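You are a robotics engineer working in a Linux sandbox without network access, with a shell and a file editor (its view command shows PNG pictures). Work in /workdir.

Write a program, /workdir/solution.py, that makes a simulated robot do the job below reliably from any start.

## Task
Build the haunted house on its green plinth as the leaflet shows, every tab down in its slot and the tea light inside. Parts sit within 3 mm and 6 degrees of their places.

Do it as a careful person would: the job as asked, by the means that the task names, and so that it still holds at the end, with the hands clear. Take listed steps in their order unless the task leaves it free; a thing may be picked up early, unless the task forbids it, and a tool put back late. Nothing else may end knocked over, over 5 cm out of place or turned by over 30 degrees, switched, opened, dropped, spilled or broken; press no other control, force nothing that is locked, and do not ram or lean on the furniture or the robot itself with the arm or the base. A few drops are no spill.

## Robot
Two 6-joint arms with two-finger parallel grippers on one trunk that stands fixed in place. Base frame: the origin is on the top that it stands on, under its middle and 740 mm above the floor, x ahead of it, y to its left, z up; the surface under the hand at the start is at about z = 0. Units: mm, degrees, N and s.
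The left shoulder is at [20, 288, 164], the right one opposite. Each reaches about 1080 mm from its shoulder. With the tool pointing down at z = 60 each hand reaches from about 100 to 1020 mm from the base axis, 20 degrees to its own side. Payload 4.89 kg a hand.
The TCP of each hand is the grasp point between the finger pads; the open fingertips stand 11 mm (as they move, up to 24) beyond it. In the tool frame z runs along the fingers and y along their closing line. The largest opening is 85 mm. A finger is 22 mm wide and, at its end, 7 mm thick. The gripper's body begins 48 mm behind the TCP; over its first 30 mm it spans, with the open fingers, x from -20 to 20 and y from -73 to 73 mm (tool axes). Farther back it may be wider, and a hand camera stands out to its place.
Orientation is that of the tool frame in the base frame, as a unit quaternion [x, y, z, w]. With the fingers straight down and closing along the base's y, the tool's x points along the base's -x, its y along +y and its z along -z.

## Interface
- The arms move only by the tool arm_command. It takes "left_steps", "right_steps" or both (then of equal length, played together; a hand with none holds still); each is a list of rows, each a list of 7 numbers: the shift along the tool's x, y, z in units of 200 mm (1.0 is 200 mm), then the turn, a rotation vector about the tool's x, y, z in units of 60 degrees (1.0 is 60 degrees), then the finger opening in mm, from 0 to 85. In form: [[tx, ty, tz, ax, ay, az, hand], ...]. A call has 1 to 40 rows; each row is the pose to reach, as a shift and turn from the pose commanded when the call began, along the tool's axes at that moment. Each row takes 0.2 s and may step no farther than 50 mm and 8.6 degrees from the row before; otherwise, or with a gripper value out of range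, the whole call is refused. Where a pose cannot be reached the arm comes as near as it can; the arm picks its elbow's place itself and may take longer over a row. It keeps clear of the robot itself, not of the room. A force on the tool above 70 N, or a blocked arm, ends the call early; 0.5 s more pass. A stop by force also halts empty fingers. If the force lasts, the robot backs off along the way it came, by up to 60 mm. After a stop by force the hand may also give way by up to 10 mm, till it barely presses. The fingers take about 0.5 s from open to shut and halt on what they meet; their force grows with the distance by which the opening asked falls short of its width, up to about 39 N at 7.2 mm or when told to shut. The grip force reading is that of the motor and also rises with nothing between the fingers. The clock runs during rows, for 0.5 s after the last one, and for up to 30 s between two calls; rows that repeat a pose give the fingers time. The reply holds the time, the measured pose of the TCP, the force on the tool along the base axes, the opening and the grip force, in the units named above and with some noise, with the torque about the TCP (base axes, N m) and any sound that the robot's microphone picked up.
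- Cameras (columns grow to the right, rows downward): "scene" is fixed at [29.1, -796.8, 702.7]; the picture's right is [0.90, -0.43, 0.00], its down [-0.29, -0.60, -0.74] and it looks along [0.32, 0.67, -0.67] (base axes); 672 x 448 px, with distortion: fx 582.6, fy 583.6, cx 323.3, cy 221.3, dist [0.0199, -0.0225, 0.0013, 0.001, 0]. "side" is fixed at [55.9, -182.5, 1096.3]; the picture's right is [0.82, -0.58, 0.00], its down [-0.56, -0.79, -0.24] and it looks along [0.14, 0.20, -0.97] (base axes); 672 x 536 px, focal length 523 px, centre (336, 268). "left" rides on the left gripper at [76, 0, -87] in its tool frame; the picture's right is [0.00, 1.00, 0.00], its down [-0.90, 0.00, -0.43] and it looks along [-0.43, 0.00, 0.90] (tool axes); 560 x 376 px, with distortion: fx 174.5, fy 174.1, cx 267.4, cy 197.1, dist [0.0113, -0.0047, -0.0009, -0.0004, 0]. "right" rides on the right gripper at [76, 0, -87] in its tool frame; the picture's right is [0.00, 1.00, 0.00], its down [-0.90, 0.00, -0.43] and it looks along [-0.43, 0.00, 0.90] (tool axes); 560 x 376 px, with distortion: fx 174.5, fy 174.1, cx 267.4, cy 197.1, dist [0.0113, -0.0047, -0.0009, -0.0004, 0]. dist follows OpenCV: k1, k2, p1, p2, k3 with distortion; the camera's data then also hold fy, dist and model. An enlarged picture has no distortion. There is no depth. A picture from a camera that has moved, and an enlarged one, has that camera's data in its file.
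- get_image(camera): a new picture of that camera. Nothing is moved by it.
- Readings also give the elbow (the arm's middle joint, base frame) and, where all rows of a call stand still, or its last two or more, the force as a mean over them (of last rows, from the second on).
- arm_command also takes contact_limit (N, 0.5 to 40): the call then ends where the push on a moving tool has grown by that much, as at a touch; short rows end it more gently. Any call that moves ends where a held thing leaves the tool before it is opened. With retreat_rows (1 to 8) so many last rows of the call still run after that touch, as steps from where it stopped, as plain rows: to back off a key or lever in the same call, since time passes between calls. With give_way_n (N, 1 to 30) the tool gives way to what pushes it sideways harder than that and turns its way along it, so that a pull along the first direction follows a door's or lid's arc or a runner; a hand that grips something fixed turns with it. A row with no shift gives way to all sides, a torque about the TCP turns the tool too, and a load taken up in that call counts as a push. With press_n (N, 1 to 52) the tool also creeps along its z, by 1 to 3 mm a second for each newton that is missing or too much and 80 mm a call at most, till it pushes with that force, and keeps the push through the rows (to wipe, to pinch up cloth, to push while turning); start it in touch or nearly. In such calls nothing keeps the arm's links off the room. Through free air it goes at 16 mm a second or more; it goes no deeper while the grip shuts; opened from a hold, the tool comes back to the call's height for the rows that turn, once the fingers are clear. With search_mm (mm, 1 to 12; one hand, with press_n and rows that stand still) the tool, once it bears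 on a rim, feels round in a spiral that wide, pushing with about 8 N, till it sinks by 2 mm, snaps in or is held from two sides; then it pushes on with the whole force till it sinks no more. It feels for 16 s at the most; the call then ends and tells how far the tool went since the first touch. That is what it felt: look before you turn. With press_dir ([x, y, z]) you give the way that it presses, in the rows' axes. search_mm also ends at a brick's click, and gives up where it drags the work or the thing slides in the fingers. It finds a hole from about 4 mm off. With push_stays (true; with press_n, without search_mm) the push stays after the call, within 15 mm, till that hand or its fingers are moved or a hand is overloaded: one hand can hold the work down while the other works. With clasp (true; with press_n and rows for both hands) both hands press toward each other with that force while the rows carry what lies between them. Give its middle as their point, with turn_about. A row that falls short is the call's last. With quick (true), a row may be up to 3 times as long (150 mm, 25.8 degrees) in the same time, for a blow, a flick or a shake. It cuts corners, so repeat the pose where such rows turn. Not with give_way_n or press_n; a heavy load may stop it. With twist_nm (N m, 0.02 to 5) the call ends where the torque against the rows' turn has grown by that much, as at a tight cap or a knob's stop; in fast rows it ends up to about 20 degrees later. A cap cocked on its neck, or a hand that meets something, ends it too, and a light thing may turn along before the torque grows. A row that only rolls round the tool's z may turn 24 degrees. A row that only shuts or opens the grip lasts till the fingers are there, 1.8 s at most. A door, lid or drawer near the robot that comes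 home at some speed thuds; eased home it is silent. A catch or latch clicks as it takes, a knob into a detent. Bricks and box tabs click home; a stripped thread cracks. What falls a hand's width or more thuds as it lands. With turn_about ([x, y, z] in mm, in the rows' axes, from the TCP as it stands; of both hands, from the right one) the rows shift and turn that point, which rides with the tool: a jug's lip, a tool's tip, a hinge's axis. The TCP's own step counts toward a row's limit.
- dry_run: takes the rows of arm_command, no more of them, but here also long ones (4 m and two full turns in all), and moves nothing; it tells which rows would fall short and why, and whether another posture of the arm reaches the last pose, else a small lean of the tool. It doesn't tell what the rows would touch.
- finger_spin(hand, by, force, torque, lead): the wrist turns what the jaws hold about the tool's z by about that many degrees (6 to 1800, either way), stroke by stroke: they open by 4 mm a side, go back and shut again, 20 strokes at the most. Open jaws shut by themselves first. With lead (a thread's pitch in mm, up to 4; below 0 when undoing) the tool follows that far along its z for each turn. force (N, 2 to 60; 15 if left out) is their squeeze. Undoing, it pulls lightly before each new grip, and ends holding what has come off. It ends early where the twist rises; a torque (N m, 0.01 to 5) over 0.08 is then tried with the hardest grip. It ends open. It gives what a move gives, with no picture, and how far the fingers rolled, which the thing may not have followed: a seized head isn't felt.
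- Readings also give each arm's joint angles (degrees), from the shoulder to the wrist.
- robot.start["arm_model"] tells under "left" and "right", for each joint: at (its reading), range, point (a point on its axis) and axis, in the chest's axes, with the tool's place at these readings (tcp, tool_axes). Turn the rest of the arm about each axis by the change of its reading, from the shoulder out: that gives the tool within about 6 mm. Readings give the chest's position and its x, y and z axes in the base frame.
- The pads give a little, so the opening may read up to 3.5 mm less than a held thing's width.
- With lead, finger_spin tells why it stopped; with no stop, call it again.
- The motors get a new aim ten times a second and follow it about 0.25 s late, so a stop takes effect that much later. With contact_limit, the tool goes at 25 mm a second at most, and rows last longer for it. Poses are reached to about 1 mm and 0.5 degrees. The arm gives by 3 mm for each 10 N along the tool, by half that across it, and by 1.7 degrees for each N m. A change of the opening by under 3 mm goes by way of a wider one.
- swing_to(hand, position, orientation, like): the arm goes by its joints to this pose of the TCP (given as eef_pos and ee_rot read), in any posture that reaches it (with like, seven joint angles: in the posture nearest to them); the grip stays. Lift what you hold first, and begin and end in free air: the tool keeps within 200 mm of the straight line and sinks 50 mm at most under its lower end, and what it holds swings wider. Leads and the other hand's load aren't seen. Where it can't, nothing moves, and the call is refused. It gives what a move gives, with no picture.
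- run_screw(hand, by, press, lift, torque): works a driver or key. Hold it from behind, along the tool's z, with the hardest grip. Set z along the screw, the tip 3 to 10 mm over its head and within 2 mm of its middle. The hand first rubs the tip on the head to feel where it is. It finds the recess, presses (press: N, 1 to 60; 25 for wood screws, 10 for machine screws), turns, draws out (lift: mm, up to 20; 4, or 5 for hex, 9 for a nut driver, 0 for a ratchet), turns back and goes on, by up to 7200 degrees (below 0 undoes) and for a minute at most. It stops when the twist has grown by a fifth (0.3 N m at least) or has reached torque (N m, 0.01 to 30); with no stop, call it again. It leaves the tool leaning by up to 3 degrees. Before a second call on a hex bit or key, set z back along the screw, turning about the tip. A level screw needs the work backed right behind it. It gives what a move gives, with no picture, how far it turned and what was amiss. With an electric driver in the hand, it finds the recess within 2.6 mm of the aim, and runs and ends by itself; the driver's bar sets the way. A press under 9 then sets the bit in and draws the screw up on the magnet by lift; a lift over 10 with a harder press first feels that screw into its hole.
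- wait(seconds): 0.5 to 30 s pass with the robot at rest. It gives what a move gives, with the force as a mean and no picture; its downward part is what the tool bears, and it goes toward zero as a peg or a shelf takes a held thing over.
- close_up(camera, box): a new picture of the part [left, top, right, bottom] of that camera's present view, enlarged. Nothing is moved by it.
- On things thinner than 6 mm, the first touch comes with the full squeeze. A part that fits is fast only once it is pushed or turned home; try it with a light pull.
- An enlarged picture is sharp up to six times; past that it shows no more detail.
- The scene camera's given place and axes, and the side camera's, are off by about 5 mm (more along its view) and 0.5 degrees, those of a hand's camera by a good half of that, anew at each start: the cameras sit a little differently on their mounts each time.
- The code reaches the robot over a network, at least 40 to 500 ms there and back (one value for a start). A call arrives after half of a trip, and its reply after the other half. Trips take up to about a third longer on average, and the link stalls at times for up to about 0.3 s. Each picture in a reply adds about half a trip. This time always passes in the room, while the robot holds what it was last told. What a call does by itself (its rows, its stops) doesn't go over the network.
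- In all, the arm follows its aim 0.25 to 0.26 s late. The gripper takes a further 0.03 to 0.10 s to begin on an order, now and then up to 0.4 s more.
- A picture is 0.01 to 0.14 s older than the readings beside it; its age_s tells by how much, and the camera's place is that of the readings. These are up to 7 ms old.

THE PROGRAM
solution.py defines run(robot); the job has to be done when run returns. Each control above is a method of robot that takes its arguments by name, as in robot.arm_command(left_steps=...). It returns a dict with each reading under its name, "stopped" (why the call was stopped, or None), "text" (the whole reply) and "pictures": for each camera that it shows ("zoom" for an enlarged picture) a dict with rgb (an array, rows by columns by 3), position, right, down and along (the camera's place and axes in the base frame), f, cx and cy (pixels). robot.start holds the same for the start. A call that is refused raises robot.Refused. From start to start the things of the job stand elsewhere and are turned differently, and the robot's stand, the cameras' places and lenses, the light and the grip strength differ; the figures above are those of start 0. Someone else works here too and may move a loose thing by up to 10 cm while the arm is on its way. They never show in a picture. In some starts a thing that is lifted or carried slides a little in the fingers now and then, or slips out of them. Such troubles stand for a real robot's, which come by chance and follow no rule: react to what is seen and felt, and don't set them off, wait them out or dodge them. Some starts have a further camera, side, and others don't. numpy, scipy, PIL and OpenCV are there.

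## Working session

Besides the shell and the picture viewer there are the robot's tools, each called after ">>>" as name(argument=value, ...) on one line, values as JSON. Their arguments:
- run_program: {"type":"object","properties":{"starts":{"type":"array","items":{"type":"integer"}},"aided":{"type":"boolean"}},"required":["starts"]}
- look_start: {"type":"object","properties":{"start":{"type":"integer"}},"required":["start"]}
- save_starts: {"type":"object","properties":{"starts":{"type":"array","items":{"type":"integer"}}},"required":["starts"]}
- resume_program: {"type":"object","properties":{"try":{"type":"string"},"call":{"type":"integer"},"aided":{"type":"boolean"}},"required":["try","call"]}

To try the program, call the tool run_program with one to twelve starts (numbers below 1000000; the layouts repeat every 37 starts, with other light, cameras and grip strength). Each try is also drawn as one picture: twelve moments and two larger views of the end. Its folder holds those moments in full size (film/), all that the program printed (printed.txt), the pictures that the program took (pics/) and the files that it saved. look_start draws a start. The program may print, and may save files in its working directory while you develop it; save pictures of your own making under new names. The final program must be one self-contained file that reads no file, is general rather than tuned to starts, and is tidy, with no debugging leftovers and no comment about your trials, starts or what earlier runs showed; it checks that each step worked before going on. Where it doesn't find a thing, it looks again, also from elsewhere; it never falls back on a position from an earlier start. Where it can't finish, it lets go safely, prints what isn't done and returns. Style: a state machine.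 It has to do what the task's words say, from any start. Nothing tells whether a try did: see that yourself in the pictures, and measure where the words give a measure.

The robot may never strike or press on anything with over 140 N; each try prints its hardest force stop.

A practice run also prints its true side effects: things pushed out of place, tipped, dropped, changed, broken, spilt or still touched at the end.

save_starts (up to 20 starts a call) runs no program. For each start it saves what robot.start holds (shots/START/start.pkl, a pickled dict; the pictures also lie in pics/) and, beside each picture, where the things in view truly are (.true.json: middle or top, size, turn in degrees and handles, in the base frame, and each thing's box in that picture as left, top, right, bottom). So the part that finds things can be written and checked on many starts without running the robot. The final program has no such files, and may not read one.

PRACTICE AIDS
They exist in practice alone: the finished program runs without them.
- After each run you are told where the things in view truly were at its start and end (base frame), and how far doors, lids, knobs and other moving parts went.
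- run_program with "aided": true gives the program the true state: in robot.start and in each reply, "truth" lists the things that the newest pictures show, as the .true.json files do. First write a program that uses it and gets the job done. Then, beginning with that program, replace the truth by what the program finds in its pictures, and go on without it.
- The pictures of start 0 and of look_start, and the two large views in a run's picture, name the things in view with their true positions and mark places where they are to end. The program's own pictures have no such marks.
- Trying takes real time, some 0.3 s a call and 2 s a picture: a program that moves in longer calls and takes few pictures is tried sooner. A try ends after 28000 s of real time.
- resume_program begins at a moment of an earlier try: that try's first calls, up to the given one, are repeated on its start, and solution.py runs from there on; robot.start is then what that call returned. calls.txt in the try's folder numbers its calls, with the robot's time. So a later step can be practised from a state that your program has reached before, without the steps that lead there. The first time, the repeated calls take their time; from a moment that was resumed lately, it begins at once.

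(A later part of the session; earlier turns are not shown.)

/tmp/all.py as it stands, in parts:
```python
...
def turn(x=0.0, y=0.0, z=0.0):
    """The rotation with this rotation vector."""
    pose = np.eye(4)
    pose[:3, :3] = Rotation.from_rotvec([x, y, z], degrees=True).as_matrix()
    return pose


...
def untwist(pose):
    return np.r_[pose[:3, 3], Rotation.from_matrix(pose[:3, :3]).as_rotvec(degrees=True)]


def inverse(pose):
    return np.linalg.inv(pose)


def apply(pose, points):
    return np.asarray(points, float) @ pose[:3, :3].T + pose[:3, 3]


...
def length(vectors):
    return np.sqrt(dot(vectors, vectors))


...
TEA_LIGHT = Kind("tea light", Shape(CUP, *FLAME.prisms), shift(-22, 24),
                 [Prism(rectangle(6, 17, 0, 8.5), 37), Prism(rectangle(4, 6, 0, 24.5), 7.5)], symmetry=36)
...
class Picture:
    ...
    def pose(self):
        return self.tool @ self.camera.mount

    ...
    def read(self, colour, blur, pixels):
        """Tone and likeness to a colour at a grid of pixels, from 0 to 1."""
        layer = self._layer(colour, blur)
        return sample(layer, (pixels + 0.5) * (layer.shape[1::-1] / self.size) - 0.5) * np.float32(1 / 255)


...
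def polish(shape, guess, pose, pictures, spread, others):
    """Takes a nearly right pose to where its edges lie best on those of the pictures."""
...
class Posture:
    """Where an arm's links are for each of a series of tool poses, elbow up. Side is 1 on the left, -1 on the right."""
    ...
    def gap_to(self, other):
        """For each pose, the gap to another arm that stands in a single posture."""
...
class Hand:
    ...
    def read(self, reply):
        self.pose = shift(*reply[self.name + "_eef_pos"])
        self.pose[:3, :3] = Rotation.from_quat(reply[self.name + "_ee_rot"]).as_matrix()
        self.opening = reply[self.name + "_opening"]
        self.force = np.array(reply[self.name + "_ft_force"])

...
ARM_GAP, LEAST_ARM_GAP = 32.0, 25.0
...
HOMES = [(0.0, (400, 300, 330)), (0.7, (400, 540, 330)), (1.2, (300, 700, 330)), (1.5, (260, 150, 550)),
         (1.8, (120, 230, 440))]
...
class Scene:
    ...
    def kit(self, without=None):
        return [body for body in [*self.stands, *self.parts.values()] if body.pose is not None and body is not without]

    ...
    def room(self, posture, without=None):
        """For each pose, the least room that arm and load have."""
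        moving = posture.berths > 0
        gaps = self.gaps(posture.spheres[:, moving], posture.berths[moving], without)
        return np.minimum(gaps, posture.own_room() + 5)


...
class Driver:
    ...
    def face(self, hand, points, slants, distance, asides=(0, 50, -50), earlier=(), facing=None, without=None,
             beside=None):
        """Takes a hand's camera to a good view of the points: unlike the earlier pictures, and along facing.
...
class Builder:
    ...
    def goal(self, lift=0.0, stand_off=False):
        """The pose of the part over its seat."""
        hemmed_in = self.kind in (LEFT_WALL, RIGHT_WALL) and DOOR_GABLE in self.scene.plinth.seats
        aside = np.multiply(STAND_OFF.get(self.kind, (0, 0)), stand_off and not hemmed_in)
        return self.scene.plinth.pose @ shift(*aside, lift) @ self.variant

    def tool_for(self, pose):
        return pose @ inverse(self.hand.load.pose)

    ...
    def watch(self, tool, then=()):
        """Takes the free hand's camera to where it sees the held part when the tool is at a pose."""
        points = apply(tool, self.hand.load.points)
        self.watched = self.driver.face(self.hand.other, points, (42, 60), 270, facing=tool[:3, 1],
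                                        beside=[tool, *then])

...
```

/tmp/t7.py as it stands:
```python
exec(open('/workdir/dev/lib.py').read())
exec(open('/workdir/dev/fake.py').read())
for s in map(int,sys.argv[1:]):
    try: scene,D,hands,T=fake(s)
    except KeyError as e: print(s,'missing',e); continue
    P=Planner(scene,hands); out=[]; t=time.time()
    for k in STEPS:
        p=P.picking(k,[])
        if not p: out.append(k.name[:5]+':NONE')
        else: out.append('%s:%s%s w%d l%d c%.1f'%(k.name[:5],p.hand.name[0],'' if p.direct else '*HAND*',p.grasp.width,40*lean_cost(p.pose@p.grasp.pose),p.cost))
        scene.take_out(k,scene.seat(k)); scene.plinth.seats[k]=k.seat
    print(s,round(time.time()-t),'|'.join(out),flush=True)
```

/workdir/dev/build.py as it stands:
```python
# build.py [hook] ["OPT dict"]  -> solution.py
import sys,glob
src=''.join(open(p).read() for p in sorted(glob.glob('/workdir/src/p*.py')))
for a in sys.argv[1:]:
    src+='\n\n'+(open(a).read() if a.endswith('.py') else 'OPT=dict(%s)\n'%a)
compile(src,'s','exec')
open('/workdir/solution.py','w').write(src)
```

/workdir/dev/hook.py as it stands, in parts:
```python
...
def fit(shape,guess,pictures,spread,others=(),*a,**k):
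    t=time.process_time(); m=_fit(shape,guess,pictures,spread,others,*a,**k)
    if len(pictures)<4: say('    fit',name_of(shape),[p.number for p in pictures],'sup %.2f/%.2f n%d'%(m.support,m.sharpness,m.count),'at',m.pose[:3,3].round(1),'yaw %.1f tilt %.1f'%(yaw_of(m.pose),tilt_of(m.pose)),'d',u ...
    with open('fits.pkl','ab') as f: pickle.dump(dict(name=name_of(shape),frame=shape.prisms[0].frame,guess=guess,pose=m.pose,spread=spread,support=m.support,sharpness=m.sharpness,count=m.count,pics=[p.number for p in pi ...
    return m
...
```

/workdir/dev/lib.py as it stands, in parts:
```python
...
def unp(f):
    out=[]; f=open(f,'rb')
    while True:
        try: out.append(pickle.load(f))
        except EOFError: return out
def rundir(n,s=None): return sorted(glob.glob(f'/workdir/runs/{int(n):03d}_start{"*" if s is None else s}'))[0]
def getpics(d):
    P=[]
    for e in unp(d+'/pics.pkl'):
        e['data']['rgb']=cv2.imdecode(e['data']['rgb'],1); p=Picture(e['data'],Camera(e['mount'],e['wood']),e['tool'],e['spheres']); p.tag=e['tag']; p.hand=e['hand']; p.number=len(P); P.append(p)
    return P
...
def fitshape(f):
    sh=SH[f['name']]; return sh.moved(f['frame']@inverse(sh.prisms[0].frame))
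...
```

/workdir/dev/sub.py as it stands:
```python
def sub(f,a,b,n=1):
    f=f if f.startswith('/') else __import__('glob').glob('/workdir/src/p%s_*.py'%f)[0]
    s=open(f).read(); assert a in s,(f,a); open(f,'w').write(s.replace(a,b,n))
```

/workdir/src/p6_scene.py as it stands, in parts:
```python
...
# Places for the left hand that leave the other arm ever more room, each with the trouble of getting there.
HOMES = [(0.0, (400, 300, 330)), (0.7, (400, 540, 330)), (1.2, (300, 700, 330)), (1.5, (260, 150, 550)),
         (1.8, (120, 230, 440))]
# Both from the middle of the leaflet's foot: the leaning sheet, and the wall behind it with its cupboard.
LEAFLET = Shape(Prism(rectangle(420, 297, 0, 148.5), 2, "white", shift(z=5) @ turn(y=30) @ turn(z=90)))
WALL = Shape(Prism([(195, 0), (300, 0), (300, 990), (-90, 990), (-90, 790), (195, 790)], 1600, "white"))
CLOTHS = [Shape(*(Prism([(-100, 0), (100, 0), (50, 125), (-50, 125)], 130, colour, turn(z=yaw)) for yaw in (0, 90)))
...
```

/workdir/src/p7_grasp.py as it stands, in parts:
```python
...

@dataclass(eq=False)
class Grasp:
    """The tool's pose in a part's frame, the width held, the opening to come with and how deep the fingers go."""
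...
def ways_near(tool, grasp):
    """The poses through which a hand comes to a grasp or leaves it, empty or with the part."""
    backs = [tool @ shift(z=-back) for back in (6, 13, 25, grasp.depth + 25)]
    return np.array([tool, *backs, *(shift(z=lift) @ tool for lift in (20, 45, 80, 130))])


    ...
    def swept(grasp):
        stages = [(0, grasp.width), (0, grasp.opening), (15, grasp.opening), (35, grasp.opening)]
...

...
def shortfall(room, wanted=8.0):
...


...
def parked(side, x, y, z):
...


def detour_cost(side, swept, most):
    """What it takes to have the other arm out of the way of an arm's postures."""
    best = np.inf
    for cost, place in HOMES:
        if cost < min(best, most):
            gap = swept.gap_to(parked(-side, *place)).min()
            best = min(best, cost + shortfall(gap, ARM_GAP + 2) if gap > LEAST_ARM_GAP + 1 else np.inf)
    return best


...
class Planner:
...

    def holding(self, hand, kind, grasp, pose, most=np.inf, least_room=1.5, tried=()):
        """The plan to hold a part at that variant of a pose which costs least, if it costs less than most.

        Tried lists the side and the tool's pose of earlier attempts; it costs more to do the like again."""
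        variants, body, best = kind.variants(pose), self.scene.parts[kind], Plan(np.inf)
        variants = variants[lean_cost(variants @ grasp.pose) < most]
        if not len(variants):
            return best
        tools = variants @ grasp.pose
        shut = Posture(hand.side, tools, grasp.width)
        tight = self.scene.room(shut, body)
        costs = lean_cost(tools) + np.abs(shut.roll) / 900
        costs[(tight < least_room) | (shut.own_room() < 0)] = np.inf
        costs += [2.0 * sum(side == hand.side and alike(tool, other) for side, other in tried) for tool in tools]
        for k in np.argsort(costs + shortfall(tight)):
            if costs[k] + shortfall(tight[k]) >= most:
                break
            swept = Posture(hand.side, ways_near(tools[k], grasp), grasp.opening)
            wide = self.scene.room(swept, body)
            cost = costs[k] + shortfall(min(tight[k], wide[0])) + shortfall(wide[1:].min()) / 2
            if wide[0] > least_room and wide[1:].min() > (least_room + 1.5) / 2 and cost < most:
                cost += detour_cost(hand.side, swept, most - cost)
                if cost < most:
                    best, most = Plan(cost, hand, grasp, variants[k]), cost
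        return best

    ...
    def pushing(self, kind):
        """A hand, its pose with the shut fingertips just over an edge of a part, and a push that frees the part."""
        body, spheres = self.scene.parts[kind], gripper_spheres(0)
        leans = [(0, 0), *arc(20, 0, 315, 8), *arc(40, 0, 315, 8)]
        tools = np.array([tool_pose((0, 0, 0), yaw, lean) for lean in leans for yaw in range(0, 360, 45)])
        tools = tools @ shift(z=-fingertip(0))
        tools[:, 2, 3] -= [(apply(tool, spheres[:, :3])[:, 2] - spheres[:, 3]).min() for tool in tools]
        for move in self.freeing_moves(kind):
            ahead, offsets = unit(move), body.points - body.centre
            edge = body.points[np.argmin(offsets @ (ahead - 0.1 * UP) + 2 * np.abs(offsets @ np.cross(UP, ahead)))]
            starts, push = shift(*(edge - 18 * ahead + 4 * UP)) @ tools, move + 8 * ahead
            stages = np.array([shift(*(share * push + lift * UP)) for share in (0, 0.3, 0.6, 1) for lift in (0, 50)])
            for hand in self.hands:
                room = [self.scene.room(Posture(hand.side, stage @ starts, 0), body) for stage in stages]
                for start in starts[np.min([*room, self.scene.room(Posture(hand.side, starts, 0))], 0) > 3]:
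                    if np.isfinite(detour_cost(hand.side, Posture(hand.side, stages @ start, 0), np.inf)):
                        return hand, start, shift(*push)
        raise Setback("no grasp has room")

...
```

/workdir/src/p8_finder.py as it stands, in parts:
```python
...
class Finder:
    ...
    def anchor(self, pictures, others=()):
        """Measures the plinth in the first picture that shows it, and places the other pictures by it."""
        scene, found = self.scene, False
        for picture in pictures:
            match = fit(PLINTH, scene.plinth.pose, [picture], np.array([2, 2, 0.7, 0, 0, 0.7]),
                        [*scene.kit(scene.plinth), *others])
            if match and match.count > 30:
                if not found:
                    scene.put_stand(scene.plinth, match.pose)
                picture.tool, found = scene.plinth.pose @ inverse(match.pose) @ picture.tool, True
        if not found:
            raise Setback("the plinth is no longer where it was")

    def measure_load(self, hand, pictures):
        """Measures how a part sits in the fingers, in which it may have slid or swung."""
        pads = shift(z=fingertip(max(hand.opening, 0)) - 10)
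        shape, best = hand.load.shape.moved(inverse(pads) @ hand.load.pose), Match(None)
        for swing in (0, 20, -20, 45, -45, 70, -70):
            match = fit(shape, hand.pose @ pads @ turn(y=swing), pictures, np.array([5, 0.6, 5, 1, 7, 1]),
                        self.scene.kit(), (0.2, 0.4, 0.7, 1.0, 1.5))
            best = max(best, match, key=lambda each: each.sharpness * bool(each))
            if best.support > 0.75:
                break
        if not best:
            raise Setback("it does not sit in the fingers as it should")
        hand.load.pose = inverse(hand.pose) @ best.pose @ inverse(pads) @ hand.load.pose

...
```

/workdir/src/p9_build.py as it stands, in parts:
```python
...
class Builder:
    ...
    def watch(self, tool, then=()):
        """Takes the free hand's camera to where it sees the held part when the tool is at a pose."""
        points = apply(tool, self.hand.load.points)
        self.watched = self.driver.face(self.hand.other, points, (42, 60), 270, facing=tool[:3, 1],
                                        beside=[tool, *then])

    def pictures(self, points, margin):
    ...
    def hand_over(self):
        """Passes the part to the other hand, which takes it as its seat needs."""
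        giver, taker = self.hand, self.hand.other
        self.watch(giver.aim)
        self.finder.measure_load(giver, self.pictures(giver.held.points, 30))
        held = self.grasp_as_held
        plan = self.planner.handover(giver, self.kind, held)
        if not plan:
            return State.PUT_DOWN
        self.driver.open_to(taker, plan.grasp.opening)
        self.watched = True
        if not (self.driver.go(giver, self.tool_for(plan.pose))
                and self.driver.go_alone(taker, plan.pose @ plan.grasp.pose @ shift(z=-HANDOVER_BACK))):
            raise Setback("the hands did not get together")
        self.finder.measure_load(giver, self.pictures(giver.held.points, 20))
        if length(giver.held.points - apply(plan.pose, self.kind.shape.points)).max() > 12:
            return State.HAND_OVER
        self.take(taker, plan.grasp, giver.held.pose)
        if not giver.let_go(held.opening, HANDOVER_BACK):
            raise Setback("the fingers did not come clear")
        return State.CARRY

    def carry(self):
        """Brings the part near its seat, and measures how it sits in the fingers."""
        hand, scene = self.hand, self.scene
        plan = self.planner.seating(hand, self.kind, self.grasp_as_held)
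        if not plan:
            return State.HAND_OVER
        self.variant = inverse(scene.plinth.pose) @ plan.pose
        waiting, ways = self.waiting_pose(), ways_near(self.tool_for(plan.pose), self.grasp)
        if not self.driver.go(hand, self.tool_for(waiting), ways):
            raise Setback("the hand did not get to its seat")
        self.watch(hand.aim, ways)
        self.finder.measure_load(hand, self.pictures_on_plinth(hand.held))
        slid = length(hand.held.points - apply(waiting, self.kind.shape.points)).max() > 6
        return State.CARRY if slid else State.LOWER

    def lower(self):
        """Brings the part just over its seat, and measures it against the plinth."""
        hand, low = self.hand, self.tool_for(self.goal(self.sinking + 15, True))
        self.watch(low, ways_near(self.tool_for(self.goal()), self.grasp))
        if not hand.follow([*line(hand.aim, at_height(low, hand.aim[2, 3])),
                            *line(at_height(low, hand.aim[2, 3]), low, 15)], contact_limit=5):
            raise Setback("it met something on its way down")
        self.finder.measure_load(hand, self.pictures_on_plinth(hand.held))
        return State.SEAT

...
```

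View /tmp/a.png

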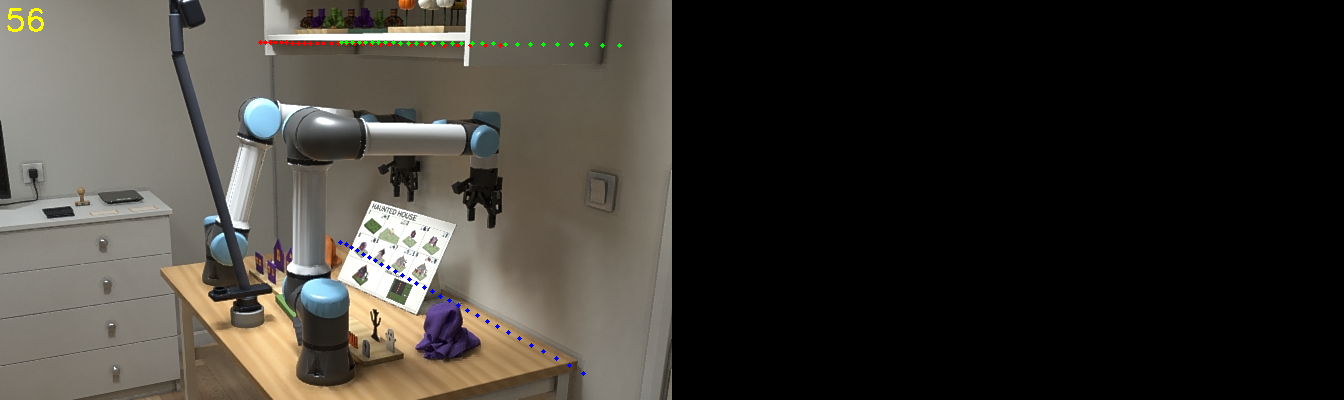

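```bash
cd /workdir; export OMP_NUM_THREADS=1; python3 /tmp/t7.py 19 34 10 > /tmp/o1 2>&1 & 
cd /workdir; sleep 3; cat > /tmp/e.py <<'E'
exec(open('dev/sub.py').read())
sub('6',"(-90, 990), (-90, 790), (195, 790)]","(-150, 990), (-150, 735), (195, 735)]")
sub('6',"the wall behind it with its cupboard","the wall behind it with its shelf")
sub('6',"""(1.5, (260, 150, 550)),
         (1.8, (120, 230, 440))]""","""(1.5, (260, 150, 550)),
         (1.6, (215, 150, 550)), (1.8, (120, 230, 440))]""")
old=open('src/p7_grasp.py').read(); a=old.index('def detour_cost'); b=old.index('@dataclass(eq=False)\nclass Plan')
sub('7',old[a:b],'')
sub('7','''    def holding(self, hand''','''    def detour_cost(self, side, swept, most=np.inf):
        """What it takes to have the other arm out of the way of an arm's postures."""
        best = np.inf
        for cost, place in HOMES:
            if cost < min(best, most):
                gap = swept.gap_to(parked(-side, *place)).min()
                if gap > LEAST_ARM_GAP + 1 and self.scene.room(parked(-side, *place))[0] > 8:
                    best = min(best, cost + shortfall(gap, ARM_GAP + 2))
        return best

    def holding(self, hand''')
sub('7',"cost += detour_cost(","cost += self.detour_cost(")
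sub('7',"np.isfinite(detour_cost(hand.side, Posture(hand.side, stages @ start, 0), np.inf))","np.isfinite(self.detour_cost(hand.side, Posture(hand.side, stages @ start, 0)))")
sub('9','''        """Takes the free hand's camera to where it sees the held part when the tool is at a pose."""
        points = apply(tool, self.hand.load.points)
        self.watched = self.driver.face(self.hand.other, points, (42, 60), 270, facing=tool[:3, 1],
                                        beside=[tool, *then])
''','''        """Takes the free hand's camera to where it sees the held part with the tool at a pose; says whether it did."""
        points = apply(tool, self.hand.load.points)
        return any(self.driver.face(self.hand.other, points, slants, distance, facing=tool[:3, 1], beside=[tool, *then])
                   for slants, distance in (((42, 60), 270), ((35, 50, 65), 350)))
''')
sub('9',"        self.watch(giver.aim)\n","        self.watched = self.watch(giver.aim)\n")
sub('9',"        self.watch(hand.aim, ways)\n","        self.watched = self.watch(hand.aim, ways)\n")
sub('9',"        self.watch(low, ways_near(self.tool_for(self.goal()), self.grasp))\n","        self.watched |= self.watch(low, ways_near(self.tool_for(self.goal()), self.grasp))\n")
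sub('8',"            if match and match.count > 30:\n","            if match and (match.count > 30 or length((match.pose - scene.plinth.pose)[:3, 3]) < 1.5):\n")
E
python3 /tmp/e.py; python3 /tmp/t7.py 19 34 10 > /tmp/o2 2>&1; wait; cat /tmp/o1 /tmp/o2
cat > /tmp/v10.py <<'E'
exec(open('/workdir/dev/lib.py').read())
d=rundir(34,9); P=getpics(d); F=[f for f in unp(d+'/fits.pkl') if f['name']=='tea light' and f['pics'] in ([21],[28],[29],[36],[19,20])]
for f in F:
    pics=[P[n] for n in f['pics']]
    for p,t,m in zip(pics,f['tools'],f['mounts']): p.tool=t; p.camera.mount=m
    m=polish(fitshape(f),f['guess'],f['guess'],pics,np.array([1,.6,1,1,1,1]),[])
    print(f['pics'],'best %.2f/%.2f'%(f['support'],f['sharpness']),untwist(inverse(f['guess'])@f['pose']).round(1),'kept %.2f/%.2f'%(m.support,m.sharpness),untwist(inverse(f['guess'])@m.pose).round(1))
E
python3 /tmp/v10.py
```

```text
19 36 tea l:r w7 l14 c6.4|back :l w5 l0 c1.6|left :l w5 l15 c1.2|right:l w5 l30 c5.5|door :l w5 l0 c0.4|roof:r w5 l0 c1.0|ghost:r w5 l0 c1.1|tree:r w5 l0 c0.6|fence:l w60 l0 c3.6|grave:r w34 l45 c4.2
34 24 tea l:r w7 l15 c9.1|back :l w5 l0 c0.4|left :l w5 l0 c0.3|right:r w5 l15 c2.0|door :l w5 l0 c0.4|roof:r w5 l0 c0.9|ghost:r w5 l0 c0.3|tree:r w5 l0 c0.6|fence:l w60 l0 c3.4|grave:r w34 l15 c2.5
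10 15 tea l:l w7 l59 c7.6|back :l w5 l0 c0.4|left :l w5 l0 c0.4|right:r w5 l0 c2.0|door :l w5 l0 c0.4|roof:r w5 l0 c1.0|ghost:r w5 l0 c0.4|tree:r w5 l0 c0.7|fence:r w60 l15 c3.1|grave:r w34 l15 c2.6
19 32 tea l:r w7 l14 c6.5|back :l w5 l0 c1.6|left :l w5 l15 c1.2|right:l w5 l30 c5.5|door :l w5 l0 c0.4|roof:r w5 l0 c1.0|ghost:r w5 l0 c1.1|tree:r w5 l0 c0.6|fence:l w60 l0 c3.7|grave:r w34 l45 c4.2
34 23 tea l:r w7 l15 c9.1|back :l w5 l0 c0.4|left :l w5 l0 c0.3|right:r w5 l15 c2.0|door :l w5 l0 c0.4|roof:r w5 l0 c0.9|ghost:r w5 l0 c0.3|tree:r w5 l0 c0.6|fence:l w60 l0 c3.4|grave:r w34 l15 c2.5
10 14 tea l:l w7 l59 c7.6|back :l w5 l0 c0.4|left :l w5 l0 c0.4|right:r w5 l0 c2.0|door :l w5 l0 c0.4|roof:r w5 l0 c1.0|ghost:r w5 l0 c0.4|tree:r w5 l0 c0.7|fence:r w60 l15 c3.1|grave:r w34 l15 c2.6
[19, 20] best 0.89/0.66 [ 0.7  0.2 -0.2  0.1 -1.3 -0.1] kept 0.89/0.66 [ 0.5  0.2 -0.2  0.1 -0.9  0.3]
[21] best 0.89/0.76 [  4.6  -0.2  -1.6  -0.3 -15.   -0. ] kept 0.91/0.68 [-0.3 -0.2  0.8 -0.3 -0.  -0.1]
[28] best 0.85/0.70 [ 0.1  0.  -0.4  0.   0.8  0. ] kept 0.85/0.70 [ 0.1 -0.  -0.2 -0.   0.4 -0. ]
[29] best 0.87/0.71 [ 0.6 -0.1 -1.1 -0.1 -0.4 -0. ] kept 0.87/0.71 [ 0.  -0.  -0.1 -0.   0.  -0. ]
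[36] best 0.87/0.71 [-0.4  0.   0.6 -0.3  0.3 -0.2] kept 0.87/0.71 [-0.1  0.   0.1 -0.3  0.  -0.2]
```

```bash
cd /workdir; cat > /tmp/e.py <<'E'
exec(open('dev/sub.py').read())
sub('8','''        for swing in (0, 20, -20, 45, -45, 70, -70):
            match = fit(shape, hand.pose @ pads @ turn(y=swing), pictures, np.array([5, 0.6, 5, 1, 7, 1]),
                        self.scene.kit(), (0.2, 0.4, 0.7, 1.0, 1.5))
''','''        # The fingers hide too much of the tea light from their own camera for it alone to tell a small swing.
        spread = np.array([5, 0.6, 5, 1, 2 if hand.load.shape is TEA_LIGHT.shape and len(pictures) < 2 else 7, 1])
        for swing in (0, 20, -20, 45, -45, 70, -70):
            match = fit(shape, hand.pose @ pads @ turn(y=swing), pictures, spread, self.scene.kit(),
                        (0.2, 0.4, 0.7, 1.0, 1.5))
''')
E
python3 /tmp/e.py; awk 'length>120{print FILENAME": "FNR": "length}' src/*.py; python3 dev/build.py dev/hook.py "most=30"
```

```text
(no output)
```

>>> run_program(starts=[130,83,108,11,15,20,28,35])

```text
start 130: the program ran to its end; ended at 985 s after 403 calls; force stops 0; side effects: none; picture: runs/035_start130/film.png
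truly, at the start (base frame, mm): house plinth middle [207.0, 16.0, 15.0], turned 84.0 degrees; back gable middle [260.0, 400.0, 67.0], turned -90.0 degrees; side wall middle [186.0, 400.0, 44.0], turned -90.0 degrees; door gable middle [260.0, 280.0, 67.0], turned -90.0 degrees; bare tree middle [260.0, -315.0, 54.0], turned -90.0 degrees; ghost figure middle [260.0, -398.0, 41.0], turned -90.0 degrees; gravestone middle [186.0, -400.0, 32.0], turned -90.0 degrees; picket fence middle [186.0, -318.0, 27.0], turned -90.0 degrees; side wall middle [186.0, 280.0, 44.0], turned -90.0 degrees; battery tea light middle [265.0, 492.0, 18.0], turned 40.0 degrees; house roof middle [126.0, -186.0, 51.0], turned 74.0 degrees; purple t-shirt middle [432.0, -405.0, 36.0], its own corners (two of the hem, then the upper outer ends) [[433.0, -325.0, 2.0], [443.0, -397.0, 2.0], [340.0, -452.0, 1.0], [515.0, -350.0, 1.0]], the middle of its top edge [419.0, -487.0, 5.0], 19% lying open; haunted house leaflet middle [540.0, 45.0, 133.0], turned -81.0 degrees; figure holder middle [223.0, -280.0, 8.0], turned -90.0 degrees; orange t-shirt middle [428.0, 425.0, 36.0], its own corners (two of the hem, then the upper outer ends) [[427.0, 346.0, 2.0], [417.0, 418.0, 2.0], [520.0, 472.0, 1.0], [345.0, 370.0, 1.0]], the middle of its top edge [441.0, 507.0, 5.0], 20% lying open
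truly, at the end (base frame, mm): house plinth middle [207.0, 16.0, 15.0], turned 84.0 degrees; back gable middle [143.0, 0.0, 75.0], turned 84.0 degrees; side wall middle [185.0, 38.0, 52.0], turned -6.0 degrees; door gable middle [218.0, -8.0, 75.0], turned -96.0 degrees; bare tree middle [170.0, 93.0, 62.0], turned 84.0 degrees; ghost figure middle [226.0, 82.0, 49.0], turned -96.0 degrees; gravestone middle [270.0, 44.0, 40.0], turned -96.0 degrees; picket fence middle [260.0, -48.0, 35.0], turned 84.0 degrees; side wall middle [176.0, -46.0, 52.0], turned -6.0 degrees; battery tea light middle [181.0, -4.0, 42.0], turned 24.0 degrees; house roof middle [180.0, -4.0, 123.0], turned 84.0 degrees; purple t-shirt middle [432.0, -405.0, 36.0], its own corners (two of the hem, then the upper outer ends) [[433.0, -325.0, 2.0], [443.0, -397.0, 2.0], [340.0, -452.0, 1.0], [515.0, -350.0, 1.0]], the middle of its top edge [419.0, -487.0, 5.0], 19% lying open; orange t-shirt middle [428.0, 425.0, 36.0], its own corners (two of the hem, then the upper outer ends) [[427.0, 346.0, 2.0], [417.0, 418.0, 2.0], [520.0, 472.0, 1.0], [345.0, 370.0, 1.0]], the middle of its top edge [441.0, 507.0, 5.0], 20% lying open; figure holder middle [224.0, -280.0, 8.0], turned -90.0 degrees; wall holder middle [223.0, 300.0, 8.0], turned -90.0 degrees; haunted house leaflet middle [540.0, 45.0, 133.0], turned -81.0 degrees
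The haunted house is built.
setbacks: []

start 83: the program ran to its end; ended at 1515 s after 606 calls; force stops 0; side effects: none; picture: runs/035_start83/film.png
truly, at the start (base frame, mm): house plinth middle [184.0, 47.0, 15.0], turned 11.0 degrees; back gable middle [294.0, 450.0, 67.0], turned -88.0 degrees; side wall middle [221.0, 448.0, 44.0], turned -88.0 degrees; door gable middle [299.0, 330.0, 67.0], turned -88.0 degrees; bare tree middle [310.0, -265.0, 54.0], turned -90.0 degrees; ghost figure middle [310.0, -348.0, 41.0], turned -90.0 degrees; gravestone middle [236.0, -350.0, 32.0], turned -90.0 degrees; picket fence middle [236.0, -268.0, 27.0], turned -90.0 degrees; side wall middle [225.0, 328.0, 44.0], turned -88.0 degrees; battery tea light middle [408.0, 336.0, 18.0], turned 13.0 degrees; house roof middle [394.0, -120.0, 40.0], turned 82.0 degrees; haunted house leaflet middle [588.0, 82.0, 133.0], turned -88.0 degrees; orange t-shirt middle [478.0, 475.0, 36.0], its own corners (two of the hem, then the upper outer ends) [[478.0, 395.0, 2.0], [467.0, 468.0, 2.0], [570.0, 522.0, 1.0], [395.0, 420.0, 1.0]], the middle of its top edge [491.0, 557.0, 5.0], 20% lying open; purple t-shirt middle [482.0, -355.0, 36.0], its own corners (two of the hem, then the upper outer ends) [[482.0, -275.0, 2.0], [493.0, -348.0, 2.0], [390.0, -402.0, 1.0], [565.0, -300.0, 1.0]], the middle of its top edge [469.0, -437.0, 5.0], 19% lying open; wall holder middle [261.0, 349.0, 8.0], turned -88.0 degrees; figure holder middle [273.0, -230.0, 8.0], turned -90.0 degrees
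truly, at the end (base frame, mm): house plinth middle [184.0, 47.0, 15.0], turned 11.0 degrees; back gable middle [150.0, 103.0, 75.0], turned -168.0 degrees; side wall middle [199.0, 74.0, 52.0], turned -79.0 degrees; door gable middle [165.0, 29.0, 75.0], turned -169.0 degrees; bare tree middle [246.0, 105.0, 62.0], turned -169.0 degrees; ghost figure middle [253.0, 48.0, 49.0], turned -168.0 degrees; gravestone middle [230.0, -5.0, 40.0], turned 10.0 degrees; picket fence middle [138.0, -24.0, 35.0], turned 11.0 degrees; side wall middle [116.0, 57.0, 52.0], turned -79.0 degrees; battery tea light middle [158.0, 66.0, 42.0], turned -90.0 degrees; house roof middle [157.0, 66.0, 123.0], turned -169.0 degrees; purple t-shirt middle [482.0, -355.0, 36.0], its own corners (two of the hem, then the upper outer ends) [[482.0, -275.0, 2.0], [493.0, -348.0, 2.0], [390.0, -402.0, 1.0], [565.0, -300.0, 1.0]], the middle of its top edge [469.0, -437.0, 5.0], 19% lying open; figure holder middle [273.0, -230.0, 8.0], turned -90.0 degrees; wall holder middle [261.0, 349.0, 8.0], turned -88.0 degrees; orange t-shirt middle [478.0, 475.0, 36.0], its own corners (two of the hem, then the upper outer ends) [[478.0, 395.0, 2.0], [467.0, 468.0, 2.0], [570.0, 522.0, 1.0], [395.0, 420.0, 1.0]], the middle of its top edge [491.0, 557.0, 5.0], 20% lying open; haunted house leaflet middle [588.0, 82.0, 133.0], turned -88.0 degrees
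The haunted house is built.
setbacks: ['carry left side wall: it slipped out of the fingers', 'carry ghost: it slipped out of the fingers', 'pick gravestone: it slipped out of the fingers']

start 108: the program ran to its end; ended at 1171 s after 437 calls; force stops 0; side effects: none; picture: runs/035_start108/film.png
truly, at the start (base frame, mm): house plinth middle [344.0, 19.0, 15.0], turned 177.0 degrees; back gable middle [300.0, 398.0, 67.0], turned -90.0 degrees; side wall middle [226.0, 397.0, 44.0], turned -90.0 degrees; door gable middle [301.0, 278.0, 67.0], turned -90.0 degrees; bare tree middle [310.0, -315.0, 54.0], turned -90.0 degrees; ghost figure middle [310.0, -398.0, 41.0], turned -90.0 degrees; gravestone middle [236.0, -400.0, 32.0], turned -90.0 degrees; picket fence middle [236.0, -318.0, 27.0], turned -90.0 degrees; side wall middle [227.0, 277.0, 44.0], turned -90.0 degrees; battery tea light middle [180.0, 383.0, 18.0], turned -111.0 degrees; house roof middle [171.0, -198.0, 48.0], turned -77.0 degrees; haunted house leaflet middle [605.0, 38.0, 133.0], turned -85.0 degrees; purple t-shirt middle [482.0, -405.0, 36.0], its own corners (two of the hem, then the upper outer ends) [[483.0, -325.0, 2.0], [493.0, -397.0, 2.0], [390.0, -452.0, 1.0], [565.0, -350.0, 1.0]], the middle of its top edge [469.0, -487.0, 5.0], 19% lying open; orange t-shirt middle [478.0, 425.0, 36.0], its own corners (two of the hem, then the upper outer ends) [[477.0, 346.0, 2.0], [467.0, 418.0, 2.0], [570.0, 472.0, 1.0], [395.0, 370.0, 1.0]], the middle of its top edge [491.0, 507.0, 5.0], 20% lying open; figure holder middle [273.0, -280.0, 8.0], turned -90.0 degrees; wall holder middle [264.0, 298.0, 8.0], turned -90.0 degrees
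truly, at the end (base frame, mm): house plinth middle [344.0, 19.0, 15.0], turned 177.0 degrees; back gable middle [362.0, -43.0, 75.0], turned 176.0 degrees; side wall middle [322.0, -3.0, 52.0], turned 87.0 degrees; door gable middle [366.0, 31.0, 75.0], turned -4.0 degrees; bare tree middle [268.0, -21.0, 62.0], turned -3.0 degrees; ghost figure middle [276.0, 35.0, 49.0], turned -3.0 degrees; gravestone middle [312.0, 81.0, 40.0], turned -4.0 degrees; picket fence middle [405.0, 76.0, 35.0], turned 177.0 degrees; side wall middle [407.0, -9.0, 52.0], turned -94.0 degrees; battery tea light middle [365.0, -5.0, 42.0], turned 117.0 degrees; house roof middle [364.0, -7.0, 123.0], turned -3.0 degrees; purple t-shirt middle [482.0, -405.0, 36.0], its own corners (two of the hem, then the upper outer ends) [[483.0, -325.0, 2.0], [493.0, -397.0, 2.0], [390.0, -452.0, 1.0], [565.0, -350.0, 1.0]], the middle of its top edge [469.0, -487.0, 5.0], 19% lying open; orange t-shirt middle [478.0, 425.0, 36.0], its own corners (two of the hem, then the upper outer ends) [[477.0, 346.0, 2.0], [467.0, 418.0, 2.0], [570.0, 472.0, 1.0], [395.0, 370.0, 1.0]], the middle of its top edge [491.0, 507.0, 5.0], 20% lying open; figure holder middle [273.0, -280.0, 8.0], turned -90.0 degrees; wall holder middle [263.0, 298.0, 8.0], turned -90.0 degrees; haunted house leaflet middle [605.0, 38.0, 133.0], turned -85.0 degrees
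The haunted house is built.
setbacks: ['pick tea light: it slipped out of the fingers']

start 11: the program ran to its end; ended at 962 s after 402 calls; force stops 0; side effects: none; picture: runs/035_start11/film.png
truly, at the start (base frame, mm): house plinth middle [405.0, -39.0, 15.0], turned -88.0 degrees; back gable middle [310.0, 350.0, 67.0], turned -90.0 degrees; side wall middle [236.0, 350.0, 44.0], turned -90.0 degrees; door gable middle [310.0, 230.0, 67.0], turned -90.0 degrees; bare tree middle [310.0, -365.0, 54.0], turned -90.0 degrees; ghost figure middle [310.0, -448.0, 41.0], turned -90.0 degrees; gravestone middle [236.0, -450.0, 32.0], turned -90.0 degrees; picket fence middle [236.0, -368.0, 27.0], turned -90.0 degrees; side wall middle [236.0, 230.0, 44.0], turned -90.0 degrees; battery tea light middle [247.0, 12.0, 18.0], turned 121.0 degrees; house roof middle [211.0, -132.0, 40.0], turned -145.0 degrees; haunted house leaflet middle [620.0, -91.0, 133.0], turned -92.0 degrees; orange t-shirt middle [478.0, 375.0, 36.0], its own corners (two of the hem, then the upper outer ends) [[477.0, 296.0, 2.0], [467.0, 368.0, 2.0], [570.0, 422.0, 1.0], [395.0, 320.0, 1.0]], the middle of its top edge [491.0, 457.0, 5.0], 20% lying open; wall holder middle [273.0, 250.0, 8.0], turned -90.0 degrees
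truly, at the end (base frame, mm): house plinth middle [405.0, -39.0, 15.0], turned -88.0 degrees; back gable middle [465.0, -14.0, 75.0], turned 92.0 degrees; side wall middle [429.0, -58.0, 52.0], turned -177.0 degrees; door gable middle [390.0, -17.0, 75.0], turned -88.0 degrees; bare tree middle [453.0, -109.0, 62.0], turned 92.0 degrees; ghost figure middle [395.0, -107.0, 49.0], turned 93.0 degrees; gravestone middle [346.0, -76.0, 40.0], turned 93.0 degrees; picket fence middle [342.0, 17.0, 35.0], turned 92.0 degrees; side wall middle [426.0, 27.0, 52.0], turned 2.0 degrees; battery tea light middle [428.0, -17.0, 42.0], turned 128.0 degrees; house roof middle [428.0, -16.0, 123.0], turned 92.0 degrees; orange t-shirt middle [478.0, 375.0, 36.0], its own corners (two of the hem, then the upper outer ends) [[477.0, 296.0, 2.0], [467.0, 368.0, 2.0], [570.0, 422.0, 1.0], [395.0, 320.0, 1.0]], the middle of its top edge [491.0, 457.0, 5.0], 20% lying open; figure holder middle [272.0, -331.0, 8.0], turned -90.0 degrees; wall holder middle [273.0, 250.0, 8.0], turned -90.0 degrees; purple t-shirt middle [482.0, -455.0, 36.0], its own corners (two of the hem, then the upper outer ends) [[483.0, -375.0, 2.0], [493.0, -447.0, 2.0], [390.0, -502.0, 1.0], [565.0, -400.0, 1.0]], the middle of its top edge [469.0, -537.0, 5.0], 19% lying open; haunted house leaflet middle [620.0, -91.0, 133.0], turned -92.0 degrees
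The haunted house is built.
setbacks: []

start 15: the program ran to its end; ended at 973 s after 426 calls; force stops 0; side effects: none; picture: runs/035_start15/film.png
truly, at the start (base frame, mm): house plinth middle [239.0, -21.0, 15.0], turned 7.0 degrees; back gable middle [292.0, 401.0, 67.0], turned -89.0 degrees; side wall middle [218.0, 399.0, 44.0], turned -89.0 degrees; door gable middle [295.0, 281.0, 67.0], turned -89.0 degrees; bare tree middle [310.0, -315.0, 54.0], turned -90.0 degrees; ghost figure middle [310.0, -398.0, 41.0], turned -90.0 degrees; gravestone middle [236.0, -400.0, 32.0], turned -90.0 degrees; picket fence middle [236.0, -318.0, 27.0], turned -90.0 degrees; side wall middle [221.0, 279.0, 44.0], turned -89.0 degrees; battery tea light middle [331.0, 491.0, 18.0], turned -175.0 degrees; house roof middle [202.0, -190.0, 48.0], turned 3.0 degrees; purple t-shirt middle [482.0, -405.0, 36.0], its own corners (two of the hem, then the upper outer ends) [[483.0, -325.0, 2.0], [493.0, -397.0, 2.0], [390.0, -452.0, 1.0], [565.0, -350.0, 1.0]], the middle of its top edge [469.0, -487.0, 5.0], 19% lying open; haunted house leaflet middle [599.0, -8.0, 133.0], turned -94.0 degrees
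truly, at the end (base frame, mm): house plinth middle [239.0, -21.0, 15.0], turned 7.0 degrees; back gable middle [210.0, 38.0, 75.0], turned -173.0 degrees; side wall middle [257.0, 5.0, 52.0], turned -84.0 degrees; door gable middle [219.0, -37.0, 75.0], turned 6.0 degrees; bare tree middle [307.0, 32.0, 62.0], turned 7.0 degrees; ghost figure middle [308.0, -25.0, 49.0], turned -173.0 degrees; gravestone middle [281.0, -76.0, 40.0], turned -174.0 degrees; picket fence middle [189.0, -87.0, 35.0], turned 6.0 degrees; side wall middle [173.0, -4.0, 52.0], turned -83.0 degrees; battery tea light middle [215.0, 1.0, 42.0], turned 100.0 degrees; house roof middle [214.0, 1.0, 123.0], turned 7.0 degrees; purple t-shirt middle [482.0, -405.0, 36.0], its own corners (two of the hem, then the upper outer ends) [[483.0, -325.0, 2.0], [493.0, -397.0, 2.0], [390.0, -452.0, 1.0], [565.0, -350.0, 1.0]], the middle of its top edge [469.0, -487.0, 5.0], 19% lying open; orange t-shirt middle [478.0, 425.0, 36.0], its own corners (two of the hem, then the upper outer ends) [[477.0, 346.0, 2.0], [467.0, 418.0, 2.0], [570.0, 472.0, 1.0], [395.0, 370.0, 1.0]], the middle of its top edge [491.0, 507.0, 5.0], 20% lying open; figure holder middle [273.0, -280.0, 8.0], turned -90.0 degrees; wall holder middle [259.0, 300.0, 8.0], turned -89.0 degrees; haunted house leaflet middle [599.0, -8.0, 133.0], turned -94.0 degrees
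The haunted house is built.
setbacks: []

start 20: the program ran to its end; ended at 1078 s after 455 calls; force stops 0; side effects: none; picture: runs/035_start20/film.png
truly, at the start (base frame, mm): house plinth middle [384.0, 63.0, 15.0], turned -150.0 degrees; back gable middle [310.0, 450.0, 67.0], turned -90.0 degrees; side wall middle [236.0, 450.0, 44.0], turned -90.0 degrees; door gable middle [310.0, 330.0, 67.0], turned -90.0 degrees; bare tree middle [310.0, -265.0, 54.0], turned -90.0 degrees; ghost figure middle [310.0, -348.0, 41.0], turned -90.0 degrees; gravestone middle [236.0, -350.0, 32.0], turned -90.0 degrees; picket fence middle [236.0, -268.0, 27.0], turned -90.0 degrees; side wall middle [236.0, 330.0, 44.0], turned -90.0 degrees; battery tea light middle [214.0, 18.0, 18.0], turned 142.0 degrees; house roof middle [240.0, -161.0, 48.0], turned 178.0 degrees; purple t-shirt middle [482.0, -355.0, 36.0], its own corners (two of the hem, then the upper outer ends) [[482.0, -275.0, 2.0], [493.0, -348.0, 2.0], [390.0, -402.0, 1.0], [565.0, -300.0, 1.0]], the middle of its top edge [469.0, -437.0, 5.0], 19% lying open; haunted house leaflet middle [627.0, 64.0, 133.0], turned -90.0 degrees; orange t-shirt middle [478.0, 475.0, 36.0], its own corners (two of the hem, then the upper outer ends) [[478.0, 395.0, 2.0], [467.0, 468.0, 2.0], [570.0, 522.0, 1.0], [395.0, 420.0, 1.0]], the middle of its top edge [491.0, 557.0, 5.0], 20% lying open; figure holder middle [273.0, -230.0, 8.0], turned -90.0 degrees; wall holder middle [273.0, 350.0, 8.0], turned -90.0 degrees
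truly, at the end (base frame, mm): house plinth middle [384.0, 63.0, 15.0], turned -150.0 degrees; back gable middle [434.0, 20.0, 75.0], turned -151.0 degrees; side wall middle [378.0, 32.0, 52.0], turned 119.0 degrees; door gable middle [396.0, 86.0, 75.0], turned -151.0 degrees; bare tree middle [343.0, -12.0, 62.0], turned -151.0 degrees; ghost figure middle [319.0, 40.0, 49.0], turned 30.0 degrees; gravestone middle [324.0, 98.0, 40.0], turned 30.0 degrees; picket fence middle [404.0, 144.0, 35.0], turned 30.0 degrees; side wall middle [452.0, 74.0, 52.0], turned 120.0 degrees; battery tea light middle [415.0, 53.0, 42.0], turned 158.0 degrees; house roof middle [415.0, 53.0, 123.0], turned -150.0 degrees; purple t-shirt middle [482.0, -355.0, 36.0], its own corners (two of the hem, then the upper outer ends) [[482.0, -275.0, 2.0], [493.0, -348.0, 2.0], [390.0, -402.0, 1.0], [565.0, -300.0, 1.0]], the middle of its top edge [469.0, -437.0, 5.0], 19% lying open; figure holder middle [273.0, -229.0, 8.0], turned -90.0 degrees; wall holder middle [271.0, 350.0, 8.0], turned -90.0 degrees; orange t-shirt middle [478.0, 475.0, 36.0], its own corners (two of the hem, then the upper outer ends) [[478.0, 395.0, 2.0], [467.0, 468.0, 2.0], [570.0, 522.0, 1.0], [395.0, 420.0, 1.0]], the middle of its top edge [491.0, 557.0, 5.0], 20% lying open; haunted house leaflet middle [627.0, 64.0, 133.0], turned -90.0 degrees
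The haunted house is built.
setbacks: ['carry gravestone: it slipped out of the fingers']

start 28: the program ran to its end; ended at 1057 s after 396 calls; force stops 0; side effects: none; picture: runs/035_start28/film.png
truly, at the start (base frame, mm): house plinth middle [217.0, -7.0, 15.0], turned -1.0 degrees; back gable middle [301.0, 394.0, 67.0], turned -91.0 degrees; side wall middle [227.0, 395.0, 44.0], turned -91.0 degrees; door gable middle [299.0, 274.0, 67.0], turned -91.0 degrees; bare tree middle [309.0, -308.0, 54.0], turned -96.0 degrees; ghost figure middle [300.0, -390.0, 41.0], turned -96.0 degrees; gravestone middle [226.0, -385.0, 32.0], turned -96.0 degrees; picket fence middle [235.0, -303.0, 27.0], turned -96.0 degrees; side wall middle [225.0, 275.0, 44.0], turned -91.0 degrees; battery tea light middle [281.0, 496.0, 18.0], turned 135.0 degrees; house roof middle [164.0, -281.0, 48.0], turned 77.0 degrees; purple t-shirt middle [482.0, -405.0, 36.0], its own corners (two of the hem, then the upper outer ends) [[482.0, -325.0, 2.0], [493.0, -398.0, 2.0], [390.0, -452.0, 1.0], [565.0, -350.0, 1.0]], the middle of its top edge [469.0, -487.0, 5.0], 19% lying open; figure holder middle [276.0, -269.0, 8.0], turned -96.0 degrees; orange t-shirt middle [478.0, 425.0, 36.0], its own corners (two of the hem, then the upper outer ends) [[478.0, 345.0, 2.0], [467.0, 418.0, 2.0], [570.0, 472.0, 1.0], [395.0, 370.0, 1.0]], the middle of its top edge [491.0, 507.0, 5.0], 20% lying open
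truly, at the end (base frame, mm): house plinth middle [217.0, -7.0, 15.0], turned -1.0 degrees; back gable middle [196.0, 55.0, 75.0], turned 179.0 degrees; side wall middle [238.0, 17.0, 52.0], turned -91.0 degrees; door gable middle [195.0, -20.0, 75.0], turned -1.0 degrees; bare tree middle [291.0, 37.0, 62.0], turned 179.0 degrees; ghost figure middle [285.0, -20.0, 49.0], turned 179.0 degrees; gravestone middle [251.0, -68.0, 40.0], turned 178.0 degrees; picket fence middle [158.0, -66.0, 35.0], turned 179.0 degrees; side wall middle [153.0, 18.0, 52.0], turned -91.0 degrees; battery tea light middle [196.0, 17.0, 42.0], turned 26.0 degrees; house roof middle [195.0, 17.0, 123.0], turned 179.0 degrees; purple t-shirt middle [482.0, -405.0, 36.0], its own corners (two of the hem, then the upper outer ends) [[482.0, -325.0, 2.0], [493.0, -398.0, 2.0], [390.0, -452.0, 1.0], [565.0, -350.0, 1.0]], the middle of its top edge [469.0, -487.0, 5.0], 19% lying open; orange t-shirt middle [478.0, 425.0, 36.0], its own corners (two of the hem, then the upper outer ends) [[478.0, 345.0, 2.0], [467.0, 418.0, 2.0], [570.0, 472.0, 1.0], [395.0, 370.0, 1.0]], the middle of its top edge [491.0, 507.0, 5.0], 20% lying open; figure holder middle [275.0, -269.0, 8.0], turned -96.0 degrees; wall holder middle [262.0, 295.0, 8.0], turned -91.0 degrees; haunted house leaflet middle [604.0, 57.0, 133.0], turned -84.0 degrees
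The haunted house is built.
setbacks: []

start 35: the program ran to its end; ended at 1318 s after 455 calls; force stops 0; side effects: none; picture: runs/035_start35/film.png
truly, at the start (base frame, mm): house plinth middle [378.0, 53.0, 15.0], turned 82.0 degrees; back gable middle [310.0, 450.0, 67.0], turned -90.0 degrees; side wall middle [236.0, 450.0, 44.0], turned -90.0 degrees; door gable middle [310.0, 330.0, 67.0], turned -90.0 degrees; bare tree middle [310.0, -265.0, 54.0], turned -90.0 degrees; ghost figure middle [310.0, -348.0, 41.0], turned -90.0 degrees; gravestone middle [236.0, -350.0, 32.0], turned -90.0 degrees; picket fence middle [236.0, -268.0, 27.0], turned -90.0 degrees; side wall middle [236.0, 330.0, 44.0], turned -90.0 degrees; battery tea light middle [148.0, 252.0, 18.0], turned -116.0 degrees; house roof middle [145.0, -134.0, 48.0], turned -37.0 degrees; purple t-shirt middle [482.0, -355.0, 36.0], its own corners (two of the hem, then the upper outer ends) [[482.0, -275.0, 2.0], [493.0, -348.0, 2.0], [390.0, -402.0, 1.0], [565.0, -300.0, 1.0]], the middle of its top edge [469.0, -437.0, 5.0], 19% lying open; haunted house leaflet middle [597.0, 93.0, 133.0], turned -94.0 degrees; figure holder middle [273.0, -230.0, 8.0], turned -90.0 degrees
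truly, at the end (base frame, mm): house plinth middle [378.0, 53.0, 15.0], turned 82.0 degrees; back gable middle [314.0, 40.0, 75.0], turned 82.0 degrees; side wall middle [357.0, 76.0, 52.0], turned -8.0 degrees; door gable middle [388.0, 29.0, 75.0], turned 82.0 degrees; bare tree middle [344.0, 132.0, 62.0], turned -98.0 degrees; ghost figure middle [399.0, 118.0, 49.0], turned -98.0 degrees; gravestone middle [442.0, 78.0, 40.0], turned -100.0 degrees; picket fence middle [428.0, -13.0, 35.0], turned -98.0 degrees; side wall middle [345.0, -8.0, 52.0], turned 172.0 degrees; battery tea light middle [351.0, 35.0, 42.0], turned -99.0 degrees; house roof middle [351.0, 35.0, 123.0], turned -99.0 degrees; purple t-shirt middle [482.0, -355.0, 36.0], its own corners (two of the hem, then the upper outer ends) [[482.0, -275.0, 2.0], [493.0, -348.0, 2.0], [390.0, -402.0, 1.0], [565.0, -300.0, 1.0]], the middle of its top edge [469.0, -437.0, 5.0], 19% lying open; figure holder middle [273.0, -230.0, 8.0], turned -90.0 degrees; wall holder middle [273.0, 350.0, 8.0], turned -90.0 degrees; orange t-shirt middle [478.0, 475.0, 36.0], its own corners (two of the hem, then the upper outer ends) [[478.0, 395.0, 2.0], [467.0, 468.0, 2.0], [570.0, 522.0, 1.0], [395.0, 420.0, 1.0]], the middle of its top edge [491.0, 557.0, 5.0], 20% lying open; haunted house leaflet middle [597.0, 93.0, 133.0], turned -94.0 degrees
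The haunted house is built.
setbacks: ['carry fence: it slipped out of the fingers']
```

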